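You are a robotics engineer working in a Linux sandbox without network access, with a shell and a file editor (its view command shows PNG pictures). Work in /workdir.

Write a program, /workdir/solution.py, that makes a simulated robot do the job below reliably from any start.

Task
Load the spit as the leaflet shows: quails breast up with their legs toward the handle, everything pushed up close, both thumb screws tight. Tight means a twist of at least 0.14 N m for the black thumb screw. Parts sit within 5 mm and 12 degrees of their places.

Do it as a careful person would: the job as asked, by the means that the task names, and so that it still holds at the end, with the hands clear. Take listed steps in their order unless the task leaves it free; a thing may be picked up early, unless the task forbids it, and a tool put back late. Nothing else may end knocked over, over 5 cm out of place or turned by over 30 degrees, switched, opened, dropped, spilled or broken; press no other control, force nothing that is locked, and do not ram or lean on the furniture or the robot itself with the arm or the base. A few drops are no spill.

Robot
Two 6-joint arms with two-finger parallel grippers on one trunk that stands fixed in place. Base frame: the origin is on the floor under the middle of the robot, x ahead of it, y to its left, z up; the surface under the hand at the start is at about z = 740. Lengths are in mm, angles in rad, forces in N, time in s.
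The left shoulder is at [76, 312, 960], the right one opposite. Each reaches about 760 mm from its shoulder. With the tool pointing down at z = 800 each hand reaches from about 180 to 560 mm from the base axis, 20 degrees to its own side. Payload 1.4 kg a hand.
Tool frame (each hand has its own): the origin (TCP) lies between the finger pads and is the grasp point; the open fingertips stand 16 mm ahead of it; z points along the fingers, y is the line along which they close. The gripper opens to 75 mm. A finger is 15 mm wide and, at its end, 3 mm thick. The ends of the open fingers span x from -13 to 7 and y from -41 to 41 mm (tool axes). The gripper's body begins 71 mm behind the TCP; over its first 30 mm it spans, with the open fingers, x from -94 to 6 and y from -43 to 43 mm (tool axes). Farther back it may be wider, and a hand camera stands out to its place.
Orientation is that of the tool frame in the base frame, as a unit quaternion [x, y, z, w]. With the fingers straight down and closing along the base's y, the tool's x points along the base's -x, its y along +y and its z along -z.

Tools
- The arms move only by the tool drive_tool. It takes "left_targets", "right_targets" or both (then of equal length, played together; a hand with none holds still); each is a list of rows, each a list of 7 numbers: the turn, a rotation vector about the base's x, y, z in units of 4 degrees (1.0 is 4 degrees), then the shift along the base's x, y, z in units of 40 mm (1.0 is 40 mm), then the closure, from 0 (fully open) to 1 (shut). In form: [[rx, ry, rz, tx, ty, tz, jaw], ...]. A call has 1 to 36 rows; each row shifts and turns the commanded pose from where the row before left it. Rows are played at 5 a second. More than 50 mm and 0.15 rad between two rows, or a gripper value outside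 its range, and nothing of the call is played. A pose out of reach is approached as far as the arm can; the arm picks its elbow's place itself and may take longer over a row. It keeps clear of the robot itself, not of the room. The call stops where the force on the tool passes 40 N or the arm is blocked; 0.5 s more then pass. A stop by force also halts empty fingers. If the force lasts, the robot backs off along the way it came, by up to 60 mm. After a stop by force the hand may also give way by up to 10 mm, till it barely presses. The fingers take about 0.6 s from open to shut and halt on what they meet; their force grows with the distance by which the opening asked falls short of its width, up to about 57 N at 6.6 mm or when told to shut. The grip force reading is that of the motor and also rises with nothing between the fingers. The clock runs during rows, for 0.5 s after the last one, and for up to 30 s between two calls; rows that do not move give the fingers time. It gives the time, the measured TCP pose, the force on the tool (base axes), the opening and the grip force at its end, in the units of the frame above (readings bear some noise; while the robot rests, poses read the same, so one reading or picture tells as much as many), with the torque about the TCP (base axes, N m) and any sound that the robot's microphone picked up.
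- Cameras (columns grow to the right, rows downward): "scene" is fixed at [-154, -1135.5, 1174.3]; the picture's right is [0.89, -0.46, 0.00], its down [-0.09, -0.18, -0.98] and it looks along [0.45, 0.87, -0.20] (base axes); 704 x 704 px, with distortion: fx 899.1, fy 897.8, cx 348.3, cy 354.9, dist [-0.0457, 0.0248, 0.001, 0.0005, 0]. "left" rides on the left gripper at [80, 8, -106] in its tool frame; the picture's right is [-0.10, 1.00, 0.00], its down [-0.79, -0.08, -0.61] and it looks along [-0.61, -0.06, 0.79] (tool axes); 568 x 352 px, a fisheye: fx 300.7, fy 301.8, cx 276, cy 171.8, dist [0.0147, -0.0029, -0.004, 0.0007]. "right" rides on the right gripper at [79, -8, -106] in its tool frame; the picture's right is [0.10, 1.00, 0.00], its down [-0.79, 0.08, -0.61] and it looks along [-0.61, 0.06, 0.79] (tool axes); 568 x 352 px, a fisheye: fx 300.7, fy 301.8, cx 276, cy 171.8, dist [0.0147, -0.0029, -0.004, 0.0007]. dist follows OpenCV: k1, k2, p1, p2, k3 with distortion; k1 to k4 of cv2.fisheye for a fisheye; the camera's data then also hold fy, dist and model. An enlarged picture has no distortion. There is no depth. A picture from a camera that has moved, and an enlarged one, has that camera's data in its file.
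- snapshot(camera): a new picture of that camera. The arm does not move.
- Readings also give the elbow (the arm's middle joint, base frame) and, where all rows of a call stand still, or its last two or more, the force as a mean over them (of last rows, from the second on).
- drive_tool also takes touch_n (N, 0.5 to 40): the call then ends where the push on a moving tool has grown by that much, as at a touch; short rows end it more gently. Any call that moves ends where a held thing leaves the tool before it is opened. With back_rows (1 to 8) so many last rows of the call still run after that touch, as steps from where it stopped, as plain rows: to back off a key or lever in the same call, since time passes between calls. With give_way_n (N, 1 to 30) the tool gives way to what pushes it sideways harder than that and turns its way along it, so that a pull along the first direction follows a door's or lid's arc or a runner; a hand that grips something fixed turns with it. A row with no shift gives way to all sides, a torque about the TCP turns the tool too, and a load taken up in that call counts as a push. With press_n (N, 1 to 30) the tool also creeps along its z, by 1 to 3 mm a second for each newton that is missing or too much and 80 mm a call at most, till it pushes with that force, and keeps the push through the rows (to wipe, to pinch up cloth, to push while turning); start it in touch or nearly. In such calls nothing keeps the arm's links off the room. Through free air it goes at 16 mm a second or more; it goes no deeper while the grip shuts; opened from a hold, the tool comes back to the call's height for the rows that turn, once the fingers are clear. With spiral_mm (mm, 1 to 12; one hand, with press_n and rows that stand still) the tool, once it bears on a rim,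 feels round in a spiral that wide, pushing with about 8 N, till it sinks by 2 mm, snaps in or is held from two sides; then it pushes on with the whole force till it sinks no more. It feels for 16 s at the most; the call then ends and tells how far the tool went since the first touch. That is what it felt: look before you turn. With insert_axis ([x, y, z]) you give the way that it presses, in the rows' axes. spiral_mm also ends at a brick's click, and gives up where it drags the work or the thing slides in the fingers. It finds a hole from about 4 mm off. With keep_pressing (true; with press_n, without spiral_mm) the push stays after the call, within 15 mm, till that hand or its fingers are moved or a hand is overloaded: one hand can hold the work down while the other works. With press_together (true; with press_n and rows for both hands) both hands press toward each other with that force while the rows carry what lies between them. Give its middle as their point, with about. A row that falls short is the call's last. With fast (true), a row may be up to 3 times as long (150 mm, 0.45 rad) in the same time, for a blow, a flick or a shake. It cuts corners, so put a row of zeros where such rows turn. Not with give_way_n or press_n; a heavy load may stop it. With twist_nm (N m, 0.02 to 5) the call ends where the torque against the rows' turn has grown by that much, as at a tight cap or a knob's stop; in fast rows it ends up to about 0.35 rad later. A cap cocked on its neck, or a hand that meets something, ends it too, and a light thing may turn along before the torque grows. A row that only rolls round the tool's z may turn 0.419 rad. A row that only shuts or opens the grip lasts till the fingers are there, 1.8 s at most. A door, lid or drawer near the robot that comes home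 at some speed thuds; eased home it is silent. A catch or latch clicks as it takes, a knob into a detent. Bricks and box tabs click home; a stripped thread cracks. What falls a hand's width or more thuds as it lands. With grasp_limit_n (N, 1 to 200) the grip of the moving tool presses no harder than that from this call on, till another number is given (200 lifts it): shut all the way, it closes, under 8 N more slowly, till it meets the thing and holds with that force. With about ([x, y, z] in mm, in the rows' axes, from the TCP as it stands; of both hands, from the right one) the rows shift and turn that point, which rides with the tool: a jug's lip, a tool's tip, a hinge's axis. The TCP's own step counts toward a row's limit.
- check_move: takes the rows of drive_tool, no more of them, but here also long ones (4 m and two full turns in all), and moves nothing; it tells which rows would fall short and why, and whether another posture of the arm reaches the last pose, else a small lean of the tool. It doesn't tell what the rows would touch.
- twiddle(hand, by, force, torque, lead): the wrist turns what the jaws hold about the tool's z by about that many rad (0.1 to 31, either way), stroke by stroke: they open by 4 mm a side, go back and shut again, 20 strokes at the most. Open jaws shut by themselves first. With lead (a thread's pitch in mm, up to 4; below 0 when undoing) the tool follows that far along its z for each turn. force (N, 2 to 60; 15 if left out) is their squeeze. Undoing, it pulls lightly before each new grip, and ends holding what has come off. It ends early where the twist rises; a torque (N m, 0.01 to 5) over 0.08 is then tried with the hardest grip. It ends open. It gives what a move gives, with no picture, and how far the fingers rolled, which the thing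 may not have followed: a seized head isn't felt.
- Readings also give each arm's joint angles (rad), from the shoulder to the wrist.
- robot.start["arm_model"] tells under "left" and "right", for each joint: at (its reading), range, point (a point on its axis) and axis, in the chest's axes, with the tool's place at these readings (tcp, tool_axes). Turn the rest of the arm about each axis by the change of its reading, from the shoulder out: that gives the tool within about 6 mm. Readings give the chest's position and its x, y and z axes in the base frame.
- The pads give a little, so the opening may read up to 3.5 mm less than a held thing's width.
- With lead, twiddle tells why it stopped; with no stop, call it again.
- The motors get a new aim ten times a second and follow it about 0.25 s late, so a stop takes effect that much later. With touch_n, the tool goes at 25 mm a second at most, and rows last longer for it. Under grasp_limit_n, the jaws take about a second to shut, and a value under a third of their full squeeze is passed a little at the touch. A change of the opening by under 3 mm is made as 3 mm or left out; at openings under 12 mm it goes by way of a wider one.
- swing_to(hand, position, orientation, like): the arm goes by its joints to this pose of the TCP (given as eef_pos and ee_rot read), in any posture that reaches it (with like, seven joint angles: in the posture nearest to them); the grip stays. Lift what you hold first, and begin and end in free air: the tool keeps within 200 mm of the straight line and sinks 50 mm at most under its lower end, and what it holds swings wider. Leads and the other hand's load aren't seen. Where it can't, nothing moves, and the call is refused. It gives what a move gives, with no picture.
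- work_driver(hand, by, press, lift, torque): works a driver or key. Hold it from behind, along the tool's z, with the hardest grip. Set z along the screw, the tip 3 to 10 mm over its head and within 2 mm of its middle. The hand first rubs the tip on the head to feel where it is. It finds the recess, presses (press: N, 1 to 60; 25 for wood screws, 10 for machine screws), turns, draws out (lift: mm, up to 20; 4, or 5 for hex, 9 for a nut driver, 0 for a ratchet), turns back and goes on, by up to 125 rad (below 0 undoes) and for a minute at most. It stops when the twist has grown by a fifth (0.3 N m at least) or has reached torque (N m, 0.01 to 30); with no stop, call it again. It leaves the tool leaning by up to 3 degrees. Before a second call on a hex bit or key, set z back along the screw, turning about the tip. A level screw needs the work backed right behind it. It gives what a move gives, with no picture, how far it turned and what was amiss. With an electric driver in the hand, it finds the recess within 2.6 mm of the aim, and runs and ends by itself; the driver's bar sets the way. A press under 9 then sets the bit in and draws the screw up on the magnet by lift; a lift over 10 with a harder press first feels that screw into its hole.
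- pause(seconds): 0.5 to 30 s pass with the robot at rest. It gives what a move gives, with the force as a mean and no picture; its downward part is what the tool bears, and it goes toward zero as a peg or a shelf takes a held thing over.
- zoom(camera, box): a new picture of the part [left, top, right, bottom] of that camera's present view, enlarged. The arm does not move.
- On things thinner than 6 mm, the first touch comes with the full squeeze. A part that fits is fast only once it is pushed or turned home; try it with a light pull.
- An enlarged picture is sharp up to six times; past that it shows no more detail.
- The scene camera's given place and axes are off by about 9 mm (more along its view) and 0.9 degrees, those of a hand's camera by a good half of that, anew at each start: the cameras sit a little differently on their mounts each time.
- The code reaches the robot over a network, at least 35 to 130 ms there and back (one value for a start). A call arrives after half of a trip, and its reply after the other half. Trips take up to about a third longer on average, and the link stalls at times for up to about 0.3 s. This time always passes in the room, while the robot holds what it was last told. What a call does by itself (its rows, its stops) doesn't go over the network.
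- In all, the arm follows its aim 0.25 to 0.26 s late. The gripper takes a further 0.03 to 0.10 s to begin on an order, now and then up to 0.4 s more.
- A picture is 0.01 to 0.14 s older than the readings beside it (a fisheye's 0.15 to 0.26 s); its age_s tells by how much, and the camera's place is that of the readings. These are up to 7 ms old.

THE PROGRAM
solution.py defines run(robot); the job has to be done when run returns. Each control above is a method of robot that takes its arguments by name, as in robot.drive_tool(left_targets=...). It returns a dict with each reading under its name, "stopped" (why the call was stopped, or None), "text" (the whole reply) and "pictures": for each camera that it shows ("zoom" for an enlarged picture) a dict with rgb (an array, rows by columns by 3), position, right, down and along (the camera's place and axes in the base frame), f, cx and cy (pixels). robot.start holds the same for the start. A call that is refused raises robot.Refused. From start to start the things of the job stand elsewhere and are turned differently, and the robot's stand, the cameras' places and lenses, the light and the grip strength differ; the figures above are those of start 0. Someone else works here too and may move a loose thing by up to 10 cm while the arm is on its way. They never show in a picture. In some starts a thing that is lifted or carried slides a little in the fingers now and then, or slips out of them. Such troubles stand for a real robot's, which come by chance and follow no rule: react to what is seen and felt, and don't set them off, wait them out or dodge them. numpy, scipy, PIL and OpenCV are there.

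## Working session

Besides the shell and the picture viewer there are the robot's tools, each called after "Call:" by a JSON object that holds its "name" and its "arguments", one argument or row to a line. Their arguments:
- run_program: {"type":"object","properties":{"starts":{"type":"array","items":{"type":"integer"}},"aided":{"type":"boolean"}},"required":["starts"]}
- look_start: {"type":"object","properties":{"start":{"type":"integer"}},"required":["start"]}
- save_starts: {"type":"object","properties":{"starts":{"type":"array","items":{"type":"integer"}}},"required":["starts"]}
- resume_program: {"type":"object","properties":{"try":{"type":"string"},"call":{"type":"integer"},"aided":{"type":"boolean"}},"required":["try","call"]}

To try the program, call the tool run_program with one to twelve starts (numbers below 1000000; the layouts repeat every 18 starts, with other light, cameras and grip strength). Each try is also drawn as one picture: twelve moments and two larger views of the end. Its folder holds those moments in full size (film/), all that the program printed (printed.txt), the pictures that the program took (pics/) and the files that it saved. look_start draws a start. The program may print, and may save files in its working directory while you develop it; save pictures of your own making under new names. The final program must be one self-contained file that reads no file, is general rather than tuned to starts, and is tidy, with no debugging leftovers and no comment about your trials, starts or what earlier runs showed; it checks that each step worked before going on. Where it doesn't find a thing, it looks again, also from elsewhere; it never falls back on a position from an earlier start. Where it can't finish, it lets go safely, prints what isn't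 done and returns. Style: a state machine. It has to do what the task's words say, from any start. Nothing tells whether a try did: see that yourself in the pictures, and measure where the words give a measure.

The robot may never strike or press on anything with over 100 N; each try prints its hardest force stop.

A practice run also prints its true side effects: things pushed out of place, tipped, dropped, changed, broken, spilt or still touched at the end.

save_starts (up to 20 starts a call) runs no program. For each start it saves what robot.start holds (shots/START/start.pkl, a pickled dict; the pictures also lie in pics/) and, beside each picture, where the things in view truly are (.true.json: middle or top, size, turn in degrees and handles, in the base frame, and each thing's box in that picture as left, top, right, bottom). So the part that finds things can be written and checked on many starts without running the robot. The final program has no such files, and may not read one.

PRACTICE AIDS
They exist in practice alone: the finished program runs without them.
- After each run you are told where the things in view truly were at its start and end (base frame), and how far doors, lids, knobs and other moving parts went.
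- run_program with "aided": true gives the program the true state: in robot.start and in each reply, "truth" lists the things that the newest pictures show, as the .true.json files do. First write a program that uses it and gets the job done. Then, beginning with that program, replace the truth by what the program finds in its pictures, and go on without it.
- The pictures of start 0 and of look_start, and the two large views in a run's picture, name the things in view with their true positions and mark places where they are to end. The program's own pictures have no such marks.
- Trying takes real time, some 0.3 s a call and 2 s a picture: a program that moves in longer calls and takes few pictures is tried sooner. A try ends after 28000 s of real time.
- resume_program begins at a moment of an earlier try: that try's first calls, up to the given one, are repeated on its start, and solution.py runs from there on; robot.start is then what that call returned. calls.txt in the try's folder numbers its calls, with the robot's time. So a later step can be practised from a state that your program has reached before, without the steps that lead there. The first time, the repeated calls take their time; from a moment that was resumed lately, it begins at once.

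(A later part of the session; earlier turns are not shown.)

```bash
cd /workdir && cat src/k_rod.py
```

```text
# ---------------------------------------------------------------------------
# Working along the rod (s: mm from the collar)
# ---------------------------------------------------------------------------
Step = collections.namedtuple("Step", "name seat flip entry")
Step.__doc__ = """entry: how far before its seat a part meets the tines or the quail before it."""
LEAFLET_STEPS = [Step("bearing", 12, UNTURNED, 0), Step("end fork", 35, UNTURNED, 0), Step("quail", 93, UNTURNED, 35),
                 Step("double fork", 147, UNTURNED, 20), Step("quail", 201, UNTURNED, 35),
                 Step("double fork", 255, UNTURNED, 20), Step("quail", 309, UNTURNED, 35),
                 Step("end fork", 367, HALF_TURN, 20), Step("handle", 430, UNTURNED, 0)]
QUAIL_REAR_WALLS, QUAIL_SAG, QUAIL_MIDDLE = 29.0, 1.5, 4.5 * EZ
TIPPED, WEDGED = 0.2, 0.49  # Off the rod's middle a quail rolls until its slot wedges on the rod.


def poor_view(arm, tool):
    """How badly a hand at a pose in a quail's frame sees how the quail lies across the rod."""
    look = -unit((tool @ arm.mount)[:3, 3])[0]
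    return 4 * max(look - 0.63, 0) + 2 * max(-look - 0.25, 0) + 4 * max(abs(np.arctan2(tool[1, 2], -tool[2, 2])) - 0.87, 0)


def rolled(angle):
    return pose(turn(angle * EX))


class Loader(Finder):
    """Threading parts onto the rod and pushing them home."""

    def __init__(self, robot):
        super().__init__(robot)
        self.loaded = []

    @property
    def along(self):
        return self.rod.T[:3, 0]

    def slot(self, s, aside=0.0, height=0.0):
        return self.rod.T @ pose(None, (s, aside, height))

    def on_rod(self, T):
        return inverse(self.rod.T) @ T

    def station(self, T):
        return self.on_rod(T)[0, 3]

    def roll(self, T):
        return np.arcsin(self.on_rod(T)[2, 1])

    def across_sight(self, eye):
        return unit(np.cross(eye - self.rod.place, self.along))

    def rod_error(self, view, s, covers):
        """How far across the line of sight a view shows the rod from its known place."""
        stations = np.arange(max(s - 130, 2), min(s + 130, self.length - POINT_LENGTH), 1.5)
        across, shifts = self.across_sight(view.eye), np.arange(-22, 23) * 0.25
        eye, scores, lines = apply(inverse(self.rod.T), view.eye), -0.004 * shifts ** 2, 0
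        for corner in square(0, 4, 4):
            points = apply(self.rod.T, stations[:, None] * EX + corner)
            keep = view.shows(view.project(points), 4) & ((eye * corner).max() > 20)
            for thing in covers:
                keep[keep] = ~thing.hides(points[keep], view.eye, 1.5)
            if keep.sum() >= 7:
                pixels = view.project(points[keep, None] + shifts[:, None] * across)
                normals = unit(view.project(points[keep] + self.along) - view.project(points[keep]))[:, ::-1] * [1, -1]
                slopes = sample(view.slopes(max(0.9, 0.3 * view.scale(points[keep].mean(0)))), pixels)
                strength = norm(np.einsum("nskc,nk->nsc", slopes.reshape(*pixels.shape, 3), normals))
                crest = strength / np.maximum(cv2.dilate(strength, np.ones((1, 7), np.uint8)), 1e-6)
                scores += (crest ** 2 * strength ** 2 / (strength ** 2 + FAINT_EDGE ** 2)).mean(0)
                lines += 1
        return across * shifts[scores.argmax()] * (lines > 1 and scores.max() > 0.45 * lines)

    def fit_on_rod(self, name, T, views, reach):
        """The pose of a part on the rod, up to reach mm along it from T, and the share of its edges that were found."""
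        seen, axes, yaws = self.on_rod(T), self.rod.T[:3, :3].T, [pose(turn(yaw * EZ)) for yaw in (0, -0.07, 0.07)]
        if name != "quail":
            flip = max((a @ b for a in (UNTURNED, HALF_TURN) for b in QUARTER_ROLLS), key=lambda T: np.trace(T.T @ seen))
            return locate(name, [self.slot(seen[0, 3]) @ yaw @ flip for yaw in yaws], grid([reach, 0, 0], 1.0) @ axes, views,
                          (0.1, 0.02, 0.07, 4, 0.5, 0.5))
        near, far, fits = self.roll(T) + np.array([0, -0.2, 0.2]), np.array([0, -WEDGED, WEDGED]), []
        for rolls in (near, far) if len(views) == 1 else (np.r_[near, far],):
            if not any(found > 0.46 for _, found in fits):
                guesses = [self.slot(seen[0, 3], -10 * roll, -QUAIL_SAG) @ yaw @ rolled(roll) for roll in rolls for yaw in yaws]
                fits.append(locate(name, guesses, grid([reach, 9, 3], 1.4) @ axes, views, (0.15, 0.025, 0.1, 5, 5, 4.5)))
        return max(fits, key=lambda fit: fit[1] + 0.05 * (fit is fits[0]))

    def against_rod(self, arm, T, view):
        """The held part's pose T, corrected by how far the view shows the rod from its known place."""
        return shifted(T, -self.rod_error(view, self.station(T), self.loaded + [Thing("", arm.held.shape, T)]))

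    def sight(self, arm):
        """Measures where the held quail is on the rod, and takes that into the grasp if it is seen well."""
        view = self.view_of_hold(arm)
        T, found = self.fit_on_rod("quail", arm.held_pose, [view], 22)
        if found > 0.42:
            T, inward = self.against_rod(arm, T, view), np.cross(self.along, self.across_sight(view.eye))
            T = turned(T, (np.clip(self.roll(T), -WEDGED, WEDGED) - self.roll(T)) * self.along, apply(T, QUAIL_MIDDLE))
            T = shifted(T, inward * (inward @ difference(arm.held_pose, T)[3:]))  # One view tells little of depth,
            sag, slant = 0.8 * QUAIL_SAG * (abs(self.roll(T)) < TIPPED), inward @ T[:3, 2]  # but the rod is in the slot.
            miss = apply(inverse(T), self.slot(self.station(T))[:3, 3])[2] - sag
            arm.grasp = inverse(shifted(T, inward * miss * slant / max(slant ** 2, 0.4))) @ arm.tool

    def seat(self, step):
        """Where the next part comes to a stop, going by the part before it or, for the handle, by the rod's point."""
        if step.name == "handle":
            return step.seat + self.length - ROD_LENGTH
        return step.seat + (self.station(self.loaded[-1].T) - LEAFLET_STEPS[len(self.loaded) - 1].seat if self.loaded else 0)

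    def anchor(self, arm):
        """Takes into the grasp that the rod runs through the middle of the held part."""
        T = arm.held_pose
        arm.grasp = inverse(pose(T[:3, :3], self.slot(self.station(T))[:3, 3])) @ arm.tool

    def stops(self, step):
        """Where a part waits before the point, and where it is safely on the rod."""
        lead = -apply(step.flip, kind_of(step.name).shape.corners)[:, 0].min()
        return self.length + lead + 22, max(self.length - 32, step.seat)

    def can_pass(self, arm, tool, width, name, margin=0.09):
        """Whether a hand at work on the rod reaches a pose, can draw back from it, and clears what lies on the table."""
        ignored = [thing for thing in self.world.things if thing.low[2] > TABLE + 40 or thing is arm.held or
                   (name == "handle" and thing.name in PARTS)]
        return all(arm.reach(backed(tool, back), margin) is not None for back in (0, 25)) and \
            self.world.gap(hand_at(tool, width + 8), ignored, 5.0) > 2.5

    def rod_mounts(self, step):
        kind, mounts = kind_of(step.name), []
        waiting, safe = self.stops(step)
        for arm, option in itertools.product(self.arms, kind.mounts):
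            if all(self.can_pass(arm, self.slot(s) @ option.T, option.width, step.name, 0.1)
                   for s in np.linspace(waiting, safe - 8, 4)):
                cost = option.cost + 4 * abs(option.T[0, 2]) * (step.name == "quail")  # Held aslant, a quail pivots.
                mounts += [Mount(arm, option._replace(T=inverse(flip) @ option.T, cost=cost), flip)
                           for flip in (step.flip @ alike for alike in kind.alike)]
        return mounts

    def off_rod(self, T):
        return norm(self.on_rod(T)[1:3, 3])

    def work_in(self, arm, step, flip, s):
        """With the rod's point in the held part: rolls it, a little more each time, until the square section goes in."""
        rolls = (0, 0.14, -0.14, 0.3, -0.3, 0.55, 0.78, -0.78, -0.55)
        for roll in rolls[:{"quail": 1, "end fork": 5, "double fork": 5}.get(step.name)]:
            grasp = inverse(flip) @ pose(turn(roll * EX)) @ flip @ arm.grasp
            start = self.slot(s, *self.on_rod(arm.held_pose)[1:3, 3] * 0.7) @ flip @ grasp
            if self.can_pass(arm, start, arm.width, step.name, 0.04):
                arm.glide(start, 8)
                if arm.slide(start, -self.along, 17, 9, 9) > 13:
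                    arm.grasp = grasp
                    return True
        return False

    def thread(self, arm, step, flip):
        """Brings the held part over the rod's point."""
        waiting, safe = self.stops(step)
        mouth = self.length + kind_of(step.name).half
        self.go(arm, self.slot(waiting) @ flip @ arm.grasp)
        for lift in (0, 1.5, -1.5):
            arm.glide_toward(self.slot(mouth + 9) @ flip @ arm.grasp, 12)
            view = self.check_hold(arm)
            arm.grasp = inverse(self.against_rod(arm, arm.held_pose, view)) @ arm.tool
            start = self.slot(mouth + 5, 0, lift) @ flip @ arm.grasp
            arm.glide_toward(start, 5)
            arm.settle(start, 1.3, 4, [self.along])
            got = arm.slide(start, -self.along, 32, 4, 11)
            if got > 14 and self.off_rod(arm.held_pose) < 7 and (got > 28 or self.work_in(arm, step, flip, mouth - 12)):
                arm.slide(self.slot(mouth - 27) @ flip @ arm.grasp, -self.along, mouth - 27 - safe, 9, 25)
                if self.station(arm.held_pose) < safe + 8 and self.off_rod(arm.held_pose) < 8:
                    return
            arm.slide(arm.tool, self.along, mouth + 5 - self.station(arm.held_pose), 6, 25)
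        if step.name == "handle":  # Its outside does not tell how its square socket lies: the other way, then.
            arm.grasp = pose(turn(np.pi / 4 * EX)) @ arm.grasp
        raise Trouble("the %s does not go onto the rod" % step.name)

    def farthest(self, arm, option, width, name, s, goal):
        """How far toward the goal an arm can take a grip, given in the rod's frame."""
        while s > goal and self.can_pass(arm, self.slot(max(s - 4, goal)) @ option, width, name):
            s -= 4
        return max(s, goal)

    def least_roll(self, arm, s, roll, grasp, width):
        """The roll to which a hand can bring a quail on the rod back toward level."""
        return next((share * roll for share in (0, 0.25, 0.5, 0.7)
                     if self.can_pass(arm, self.slot(s) @ rolled(share * roll) @ grasp, width, "quail", 0.06)), roll)

    def best_reach(self, thing, options, s, goal, back=0.0, roll=0.0):
        """The arm and the grip that get a part farthest toward the goal, and how far that is.

        The grip must also do for drawing the part back by so many mm, and for undoing a roll."""
        skip, ranked = [self.rod, thing] + self.loaded, []
        for arm, option in itertools.product(self.arms, options):
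            cost, grasp = grip_cost(self.world, arm, self.slot(s), option, skip), rolled(-roll) @ option.T
            left = self.least_roll(arm, s, roll, grasp, option.width) if roll and np.isfinite(cost) else 0.0
            tool = rolled(left) @ grasp
            if np.isfinite(cost) and abs(left) <= 0.8 * abs(roll) and \
                    (not back or self.can_pass(arm, self.slot(s + back) @ tool, option.width, thing.name)):
                end = self.farthest(arm, tool, option.width, thing.name, s, goal)
                if self.world.gap(hand_at(self.slot(end) @ tool, option.width + 8), skip, 3.0) > 2 and \
                        (roll or end <= max(s - 8, goal)):
                    cost += 0.04 * (end - goal) + (end > goal) + poor_view(arm, tool) * (thing.name == "quail")
                    ranked.append((cost + 6 * abs(left), len(ranked), arm, option, end))
        if not ranked:
            raise Trouble("no hand reaches the %s on the rod" % thing.name)
        return min(ranked)[2:]

    def regrip(self, thing, step, flip, back=0.0):
        """Takes hold of a part that is on the rod; returns the arm."""
        s, options = self.station(thing.T), kind_of(step.name).mounts
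        if step.name != "quail":
            arm, option, _ = self.best_reach(thing, options, s, min(s, step.seat - 6), back)
            thing.put(self.slot(s) @ flip)
            self.take(arm, thing, option._replace(T=inverse(flip) @ option.T, spare=18 if s > step.seat + 22 else 9), look=False)
            arm.grasp = inverse(flip) @ option.T
            return arm
        roll = self.roll(thing.T) * (abs(self.roll(thing.T)) > TIPPED)
        options = options + [option._replace(T=rolled(roll) @ option.T) for option in options if roll]
        arm, option, _ = self.best_reach(thing, options, s, min(s, step.seat - 6), back, roll)
        tool = shifted(self.slot(0) @ option.T, apply(thing.T, QUAIL_MIDDLE) - apply(self.rod.T, QUAIL_MIDDLE))
        self.take(arm, thing, option._replace(T=inverse(thing.T) @ tool, spare=18))
        self.sight(arm)
        self.roll_back(arm)
        return arm

    def roll_back(self, arm):
        """Rolls a held quail that has tipped back toward level, as far as the hand can, and onto the rod's middle."""
        s, roll = self.station(arm.held_pose), self.roll(arm.held_pose)
        if abs(roll) > 0.5 * TIPPED:
            arm.glide_toward(self.slot(s) @ rolled(self.least_roll(arm, s, roll, arm.grasp, arm.width)) @ arm.grasp, 10)
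            self.sight(arm)

    def carry(self, arm, step, flip):
        """Takes the held part along the rod; tells whether this hand can go on to its seat."""
        soft, s = step.name == "quail", self.station(arm.held_pose)
        if soft:
            flip = rolled(self.least_roll(arm, s, self.roll(arm.held_pose), arm.grasp, arm.width))
        else:
            self.anchor(arm)
        end = self.farthest(arm, flip @ arm.grasp, arm.width, step.name, s, step.seat - 6)
        stop = max(end, self.seat(step) + (step.entry + 8 if step.entry else -6 if step.name == "handle" else 16))
        if s > stop + 3:
            arm.slide(self.slot(s, 0, -QUAIL_SAG * soft) @ flip @ arm.grasp, -self.along, s - stop, 6, free=s - step.seat)
        if soft:
            self.roll_back(arm)
            end = self.farthest(arm, arm.grasp, arm.width, step.name, stop, step.seat - 6)
            if abs(self.roll(arm.held_pose)) > TIPPED or (s > stop + 30 and poor_view(arm, arm.grasp) > 0.4):
                return False
        return end <= step.seat + (-2 if soft else 6) and self.station(arm.held_pose) < stop + 10

    def draw_back(self, arm, step, flip):
        """Draws the held part clear of the part before it."""
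        if step.name != "quail":
            self.anchor(arm)
        arm.slide(arm.tool, self.along, self.seat(step) + step.entry + 12 - self.station(arm.held_pose), 5, 12)

    def tines_aside(self, distance):
        """How far to the side the last part loaded points, at a distance behind its middle."""
        T = self.on_rod(self.loaded[-1].T)
        return T[1, 3] * (self.loaded[-1].name == "quail") + distance * T[1, 0] / T[0, 0]

    def spike(self, arm, step, offsets):
        """Pushes the held quail onto the tines and up to its seat, feeling for them at some offsets to the side."""
        first = self.seat(step) + step.entry + 6
        if self.station(arm.held_pose) > first - 16:
            for offset in offsets:
                aim = self.slot(first, self.tines_aside(44) + offset, -QUAIL_SAG)
                arm.glide(aim @ arm.grasp, 6)
                self.sight(arm)
                arm.settle(aim @ arm.grasp, 0.9, 4, [self.along, EZ])
                if arm.slide(aim @ arm.grasp, -self.along, 22, 3, 11) > 18:
                    arm.grasp = pose(None, 0.5 * offset * EY) @ arm.grasp
                    break
            else:
                return False
        s = self.station(arm.held_pose)
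        arm.slide(self.slot(s, 0, -QUAIL_SAG) @ arm.grasp, -self.along, s - step.seat + 8, 4, 12)
        return True

    def stab(self, arm, step, flip, offsets):
        """Pushes the held fork's tines into the quail before it, as far as the finger between them allows."""
        first = self.seat(step) + step.entry + 6
        for offset in offsets:
            pointing = pose(turn(-np.clip((self.tines_aside(QUAIL_REAR_WALLS) + offset) / 42, -0.12, 0.12) * EZ - 0.015 * EY))
            aim = self.slot(first) @ pointing @ flip
            self.anchor(arm)
            arm.glide(aim @ arm.grasp, 6)
            self.anchor(arm)
            arm.settle(aim @ arm.grasp, 0.9, 4, self.rod.T[:3, :3].T)
            self.anchor(arm)
            if arm.slide(aim @ arm.grasp, -self.along, step.entry - 1, 3, 10) > step.entry - 6:
                return True
        return False

    def leave_on_rod(self, arm, seated):
        """Lets go of a part on the rod. A quail tips unless it is first set down on the rod's middle."""
        soft = arm.held.name == "quail"
        if soft:
            arm.glide_toward(shifted(arm.tool, -2.5 * EZ), 3, load=np.r_[np.zeros(5), -1.0])
            if not seated:
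                self.sight(arm)
            s, _, height = self.on_rod(arm.held_pose)[:3, 3]
            roll = self.least_roll(arm, s, self.roll(arm.held_pose), arm.grasp, arm.width)
            goal = self.slot(s, -0.8 * arm.tool[:3, 2] @ self.rod.T[:3, 1], height) @ rolled(roll) @ arm.grasp
            if norm(difference(goal, arm.tool)[3:]) > 1.8:
                arm.glide_toward(shifted(goal, 2 * EZ), 4)
            arm.settle(goal, 1.2, 3, [self.along])
        self.let_go(arm, 22 if soft else 6 if seated else 10)

    def push_home(self, thing, step, flip, force):
        """Pushes a part along the rod with the tips of the shut fingers until it stops."""
        for _ in range(3):
            s = self.station(thing.T) + 8
            arm, option, end = self.best_reach(thing, fingertips(step.name), s, step.seat - 9)
            start = self.slot(s) @ option.T
            self.use(arm, 0)
            self.go(arm, backed(start, 25))
            arm.glide(start, 8)
            arm.settle(start, 1.5, 3, [self.along])
            got = arm.slide(start, -self.along, s - end, force, 12, free=s - step.seat - 3)
            thing.put(self.slot(s - got) @ flip)
            arm.withdraw(7 * self.along - 4 * arm.tool[:3, 2])
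            arm.withdraw(-25 * arm.tool[:3, 2])
            if got < s - end - 3 or end < step.seat - 4:
                return

    def measure_on_rod(self, things, reach=22):
        """Looks at neighbouring parts on the rod; the last of them may be reach mm from where it is thought to be."""
        ends = [self.station(things[0].T) - kind_of(things[0].name).half,
                self.station(things[-1].T) + kind_of(things[-1].name).half]
        middle, size = self.slot(np.mean(ends))[:3, 3], ends[1] - ends[0] + 45 + 2 * reach
        covers = list(dict.fromkeys(self.loaded + things))
        views = self.close_views(middle, size, 2, covers + [self.rod], wishes=[unit(self.rod.T[:3, 1] - 1.1 * EZ), -EZ])
        for view in views:
            view.T = shifted(view.T, -self.rod_error(view, np.mean(ends), covers))
        for thing in things[::-1]:
            self.world.screen(views, thing.place, view_size(thing) / 2, [thing] + [self.rod] * (thing.name == "quail"))
            T, found = self.fit_on_rod(thing.name, thing.T, views, reach if thing is things[-1] else 14)
            if found > kind_of(thing.name).sure + 0.05 * (thing.name == "quail"):
                thing.put(T)
            elif thing is things[-1]:
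                raise Missing("the %s is not seen on the rod" % thing.name)

    def seek_on_rod(self, thing, step, flip):
        """Looks for a part along the free length of the rod, first where it is thought to be."""
        thought, s = thing.T, self.station(thing.T)
        others = [other for other in np.arange(step.seat + 25, self.length + 25, 65) if abs(other - s) > 12]
        for station in [s] + sorted(others, key=lambda other: abs(other - s)):
            thing.put(self.slot(station) @ flip)
            with contextlib.suppress(Missing):
                return self.measure_on_rod([thing], 36)
        thing.put(thought)
        raise Missing("the %s is not on the rod" % thing.name)

    def sits_level(self, thing):
        T = self.on_rod(thing.T)
        return thing.name != "quail" or (abs(self.roll(thing.T)) < TIPPED and abs(T[1, 3]) < 3.8 and abs(T[1, 0]) < 0.14)
```

```bash
cd /workdir && cat src/m_job.py
```

```text
# ---------------------------------------------------------------------------
# The job as a state machine: each state is a method that returns the next state
# ---------------------------------------------------------------------------
class Job(Screwer):
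    def __init__(self, robot):
        super().__init__(robot)
        self.views = self.part = self.arm = self.flip = self.seats = None
        self.robot, self.screws, self.counts, self.lean = robot, [], collections.Counter(), 0.0

    @property
    def step(self):
        return LEAFLET_STEPS[len(self.loaded)] if len(self.loaded) < len(LEAFLET_STEPS) else None

    @property
    def fork(self):
        """The end fork that gets the next screw."""
        return [thing for thing in self.loaded if thing.name == "end fork"][len(self.screws)]

    def loose(self, *names):
        return [thing for thing in self.world.named(*names) if thing not in self.loaded + self.screws]

    def finished_world(self):
        world = copy.copy(self.world)
        world.things = world.things + [Thing(step.name, kind_of(step.name).shape, self.slot(step.seat) @ step.flip)
                                       for step in LEAFLET_STEPS[len(self.loaded):]]
        return world

    def mounts_for(self, name):
        """The grips for the next part of a kind."""
        if name == "screw":
            world = self.finished_world()
            forks = [thing for thing in world.named("end fork") if thing.low[2] > TABLE + 40]
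            return self.screw_mounts(world, max(forks, key=lambda fork: fork.place[1] * (-1 if self.screws else 1)))
        return self.rod_mounts(next(step for step in LEAFLET_STEPS[len(self.loaded):] if step.name == name))

    def ways_to_move(self, thing, mounts):
        """Grips for carrying a part, the grips for it afterwards, and a way to drag it if carrying is awkward.

        A toppled part that is hard to right where it lies is first taken into the open as it is."""
        takes = best_takes(self.world, self.arms, thing, next_rests(thing))
        if is_toppled(thing) and (not takes or takes[0].cost > 3.5):
            later = takes_in_the_open(self.arms, thing)
            if later and (not takes or takes[0].cost > min(take.cost for take in later) + 1.2):
                rest = settled(thing.name, thing.T)
                plain = best_takes(self.world, self.arms, thing, [pose(rest[:3, :3], (rest[2, 3] - TABLE) * EZ)])
                if plain and (not takes or plain[0].cost < takes[0].cost - 1):
                    takes, mounts = plain, [Mount(arm, take.grip, None) for take in later for arm in self.arms]
        if takes and (takes[0].cost < 4.5 + 1.5 * self.counts[thing, "dragged"] or thing.name in ("quail", "end fork")):
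            return takes, mounts, None
        outward = -self.rod.T[:3, 1]
        drags = itertools.islice(ways_to_drag(self.world, self.arms, thing, outward), 20)
        return takes, mounts, min((drag for drag in drags if not takes or drag.shift @ outward > 30),
                                  key=lambda drag: drag.cost, default=None)

    def transfer(self, thing, mounts):
        """Lays a part where, and how, it can be taken for the spit, or at least drags it nearer; then looks at it."""
        takes, mounts, drag = self.ways_to_move(thing, mounts)
        if drag:
            before = thing.T
            self.counts[thing, "dragged"] += 1
            self.drag(drag.arm, thing, drag.tool, drag.shift)
            places = [thing.T, before, between(before, thing.T, 0.5)]
        elif takes:
            take, T = plan_transfer(self.world, self.finished_world(), takes, thing, mounts)
            self.lift(take.arm, thing, take.grip)
            self.put_down(take.arm, T @ take.arm.grasp)
            places = [thing.T]
        else:
            return self.make_room(thing)
        for T in places:
            thing.put(T)
            with contextlib.suppress(Missing):
                return self.observe(thing)
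        raise Missing("the %s is not where it was put" % thing.name)

    def make_room(self, thing):
        """Moves a neighbour that keeps the hands from a part."""
        for other in sorted(self.loose(*PARTS), key=lambda other: norm(other.place - thing.place))[1:4]:
            self.world.things.remove(other)
            helps = any(self.ways_to_move(thing, None)[::2])
            self.world.things.append(other)
            if helps and any(self.ways_to_move(other, None)[::2]):
                self.part = other
                self.observe(other)
                self.transfer(other, self.mounts_for(other.name))
                self.part = thing
                return
        raise Trouble("no hand gets at the %s" % thing.name)

    def gets_shut_in(self, thing):
        """Whether the loaded spit would put a part out of reach."""
        if thing.name == "bearing" or thing.gap(Thing("", ROD, shifted(self.rod.T, -60 * EZ)), 110.0) >= 110:
            return False
        later = self.finished_world()
        return best_mount(later, thing, thing.T, self.mounts_for(thing.name))[0] > 3 and \
            not any(take.cost < 2.7 for take in best_takes(later, self.arms, thing, next_rests(thing)))

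    def on_spit(self, T):
        """Whether the part at work, at T, is on the rod or, for a screw, in its boss."""
        if self.part.name == "screw":
            return self.step is None and norm(apply(T, (SCREW_REACH - 4) * EX) - apply(self.fork.T, BOSS_TOP * EZ)) < 15
        return self.off_rod(T) < 14 and self.station(T) < self.length - 10 - 12 * (self.part.name != "handle")

    def free_hands(self):
        """Leaves what a hand holds on the rod, or puts it back on the table, and draws the hand back."""
        for arm in self.arms:
            if not arm.in_step:
                arm.regain_aim()
            if arm.held and (not arm.taken_at or (self.step and self.on_spit(arm.held_pose))):
                self.let_go(arm, 12)
            elif arm.held:
                way_off = max(self.length + 70 - self.station(arm.held_pose), 1) * self.along
                arm.withdraw(way_off if self.off_rod(arm.held_pose) < 20 else 12 * EZ)
                self.world.bad_poses.append(arm.taken_at[0])
                self.put_down(arm, *arm.taken_at, doubt=10)
            elif self.world.arm_gap(arm, arm.q) < 10:
                arm.set_fingers(min(max(arm.opening, arm.width + 10), FULL_OPENING))
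                arm.withdraw(-APPROACH * arm.tool[:3, 2])

    def set_level(self, quail):
        """Sets a loaded quail back on the middle of the rod."""
        self.arm = self.regrip(quail, LEAFLET_STEPS[self.loaded.index(quail)], UNTURNED)
        self.leave_on_rod(self.arm, False)

    def sits_askew(self, thing):
        """Whether a second look confirms that a part does not sit level."""
        if not self.sits_level(thing):
            self.measure_on_rod([thing], 8)
        return not self.sits_level(thing)

    def count(self, what, limit):
        """Counts how often something is tried at the present step."""
        key = what, len(self.loaded), len(self.screws)
        self.counts[key] += 1
        if self.counts[key] > limit:
            raise Stuck("too many tries to " + what)
        return self.counts[key]

    def enter(self, state):
        """Runs one state and returns the next."""
        try:
            try:
                return getattr(self, state)()
            except (Trouble, self.robot.Refused) as trouble:
                print("Trouble in state %s: %s" % (state, trouble))
                self.count("recover", 12)
                return "recover"
        except Stuck as reason:
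            print("Giving up:", reason)
            return "give_up"

    # -- states
    def survey(self):
        self.views = self.look_round()
        return "find_parts"

    def find_parts(self):
        self.take_stock(self.chart_table(self.views), trusting=True)
        self.views = None
        self.level()
        return "gauge"

    def gauge(self):
        self.measure_rod()
        return "search" if self.lacking() else "clear"

    def search(self):
        """Looks for the lacking parts all over the table and, for the part at work, on the spit."""
        self.look_again()
        if self.step and self.flip is not None and self.part.name == self.step.name and self.part.name in self.lacking():
            self.part = Thing(self.part.name, self.part.shape, self.slot(self.length - 25))
            self.seek_on_rod(self.part, self.step, self.flip)
            self.world.things.append(self.part)
            return "inspect"
        if self.step is None and self.lacking():
            self.part = Thing("screw", SCREW, standing(apply(self.fork.T, (TIGHT_HEIGHT + 2) * EZ), 0.0))
            self.measure_screw(self.part, self.fork)
            self.world.things.append(self.part)
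            return "turn_screw"
        if self.lacking():
            self.upset.update(self.lacking())
            raise Missing("not found: " + ", ".join(self.lacking()))
        return "clear"

    def clear(self):
        """Moves a part that the loaded spit would put out of reach, the nearest first."""
        for thing in sorted(self.loose(*PARTS), key=lambda thing: thing.place[0]) if self.step else ():
            if self.counts[thing] < 8 and self.gets_shut_in(thing) and \
                    (self.counts[thing] < 3 or any(self.ways_to_move(thing, None)[::2])):
                self.part = thing
                self.counts[thing] += 1
                self.observe(thing)
                self.transfer(thing, self.mounts_for(thing.name))
                return "clear"
        return "fetch"

    def fetch(self):
        """Takes the next part with a grip that will do for the spit."""
        if len(self.screws) == 2:
            return "finish"
        name = self.step.name if self.step else "screw"
        mounts = self.mounts_for(name)
        if not mounts:
            raise Trouble("no hand can bring the %s to the spit" % name)
        self.part = part = min(self.loose(name), key=lambda thing: min(best_mount(self.world, thing, thing.T, mounts)[0], 5))
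        self.observe(part)
        for patience in (3.5, 4.0, 4.5, 6.0, np.inf, np.inf, np.inf):
            cost, mount = best_mount(self.world, part, part.T, mounts)
            if cost < patience:
                self.arm, self.flip, self.lean = mount.arm, mount.flip, 0.0
                self.lift(self.arm, part, mount.grip)
                self.check_hold(self.arm)
                moved = difference(inverse(self.arm.grasp), inverse(mount.grip.T))
                if self.step and (norm(moved[:3]) > 0.3 or norm(moved[3:]) > (14 if name == "quail" else 7)):
                    raise Trouble("the %s sits askew in the fingers" % name)
                return "mount" if self.step else "set_screw"
            self.transfer(part, mounts)
        raise Trouble("the %s does not come to lie within reach" % name)

    def mount(self):
        self.thread(self.arm, self.step, self.flip)
        return "advance"

    def advance(self):
        """Takes the held part as far along the rod as this hand can."""
        step, arm = self.step, self.arm
        arrives = seated = self.carry(arm, step, self.flip)
        if arrives and step.entry:
            apart = 1.8 if self.count("get the tines into the quail", 8) % 2 else 3.4
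            offsets = self.lean + apart * np.array([0, 1, -1])
            seated = self.spike(arm, step, offsets) if step.name == "quail" else self.stab(arm, step, self.flip, offsets)
            if not seated:
                self.draw_back(arm, step, self.flip)
        self.leave_on_rod(arm, seated)
        if step.name in ("quail", "handle") or arrives != seated:
            return "inspect"
        return "change_hands" if step.entry and not arrives else "push"

    def change_hands(self):
        self.count("take the part along the rod", 12)
        self.arm = self.regrip(self.part, self.step, self.flip)
        return "advance"

    def back_off(self):
        """Draws back a part whose tines, or the tines before it, have gone wrong."""
        step, (s, aside) = self.step, self.on_rod(self.part.T)[:2, 3]
        self.count("draw the part back", 4)
        self.lean = -1.5 * np.sign(aside) * (step.name == "quail")
        self.arm = self.regrip(self.part, step, self.flip, self.seat(step) + step.entry + 12 - s)
        self.draw_back(self.arm, step, self.flip)
        self.leave_on_rod(self.arm, False)
        return "inspect"

    def push(self):
        self.push_home(self.part, self.step, self.flip, min(2 + 3 * self.count("push the part home", 10), 14))
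        return "inspect"

    def inspect(self):
        """Looks where the part sits on the rod and decides what it still needs."""
        step, part, soft = self.step, self.part, self.step.name == "quail"
        before = self.loaded[-1:] if self.station(part.T) < step.seat + 60 and step.name != "handle" else []
        self.measure_on_rod(before + [part])
        if before and self.sits_askew(before[0]):
            self.count("level the quail", 4)
            self.set_level(before[0])
            return "inspect"
        s, level = self.station(part.T), self.sits_level(part)
        gap = s - self.seat(step)
        tries = self.count("seat the part", 12) if gap < max(step.entry - 4, 8) else 0
        if level and gap < 2.2 + 0.35 * tries and (s < step.seat + 4.5 or soft or tries > 2):
            self.loaded.append(part)
            return "clear" if self.step else "review"
        if step.entry and tries and gap > (4 if soft else 10) and (not level or tries % 3 == 0):
            return "back_off"
        return "change_hands" if soft or (step.entry and gap > 12) else "push"

    def review(self):
        """Before the screws lock the forks: do all the quails still sit level?"""
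        self.seats = {thing: self.station(thing.T) for thing in self.loaded}
        for quail in self.loaded[6:1:-2]:
            self.measure_on_rod([quail], 8)
            while self.sits_askew(quail):
                self.count("level the quail", 6)
                self.set_level(quail)
                self.measure_on_rod([quail], 8)
        return "fetch"

    def set_screw(self):
        if not any(self.insert(self.arm, self.fork, self.flip) for _ in range(3)):
            raise Trouble("the screw does not go into the boss")
        self.let_go(self.arm, 14)
        return "turn_screw"

    def turn_screw(self):
        self.measure_screw(self.part, self.fork)
        if not self.turn_knob(self.part, self.fork):
            raise Trouble("the screw does not get tight")
        if self.measure_screw(self.part, self.fork) < LEAD_IN + THREAD_TRAVEL - 1.5:
            raise Trouble("the screw is not all the way in")
        return "close_up"

    def close_up(self):
        """If the turning has drawn the parts apart, pushes them up again; with the screw undone, if its fork has moved."""
        handle, tries = self.loaded[-1], self.count("close up the parts", 20)
        self.measure_on_rod([handle])
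        if self.station(handle.T) < self.seats[handle] + 2 or tries > 4:
            self.screws.append(self.part)
            return "fetch"
        self.measure_on_rod([self.fork], 8)
        drawn = self.station(self.fork.T) - self.seats[self.fork]
        undo = drawn > 2.5 and tries < 4
        if undo:
            self.turn_knob(self.part, self.fork, undo=True)
            for thing in (self.part, self.fork):
                thing.put(shifted(thing.T, -drawn * self.along))
        self.push_home(handle, LEAFLET_STEPS[-1], UNTURNED, 8)
        return "turn_screw" if undo else "close_up"

    def recover(self):
        """After a trouble: frees the hands and finds out what has become of the part at work."""
        if self.rod is None or self.views:
            return "survey"
        self.free_hands()
        part = self.part
        if self.length is None:
            return "gauge"
        if part not in self.loose(*PARTS):
            return "search" if self.lacking() else "review" if part in self.loaded[8:] else "clear"
        with contextlib.suppress(Missing):
            if not self.on_spit(part.T):
                if part.low[2] > TABLE + 15:
                    part.put(settled(part.name, part.T))
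                self.observe(part, 3)
                return "clear"
            if self.step:
                self.seek_on_rod(part, self.step, self.flip)
                return "inspect"
            self.measure_screw(part, self.fork)
            return "turn_screw"
        self.world.things.remove(part)
        self.upset.add(part.name)
        self.look_near(part.place)
        return "search" if self.lacking() else "clear"

    def give_up(self):
        for attempt in (self.free_hands, self.lower_and_open, self.finish):
            with contextlib.suppress(Trouble, self.robot.Refused):
                attempt()
        left = [step.name for step in LEAFLET_STEPS[len(self.loaded):]] + ["thumb screw"] * (2 - len(self.screws))
        print("Not done:", ", ".join(left) or "drawing the hands back")

    def lower_and_open(self):
        for arm in self.arms:
            if arm.held:
                arm.slide(arm.tool, -EZ, arm.tool[2, 3] - TABLE, 2.0)
                self.let_go(arm, 12)

    def finish(self):
        for arm in self.arms:
            self.world.travel(arm, PARKED)


def run(robot):
    job, state = Job(robot), "survey"
    while state:
        state = job.enter(state)
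```

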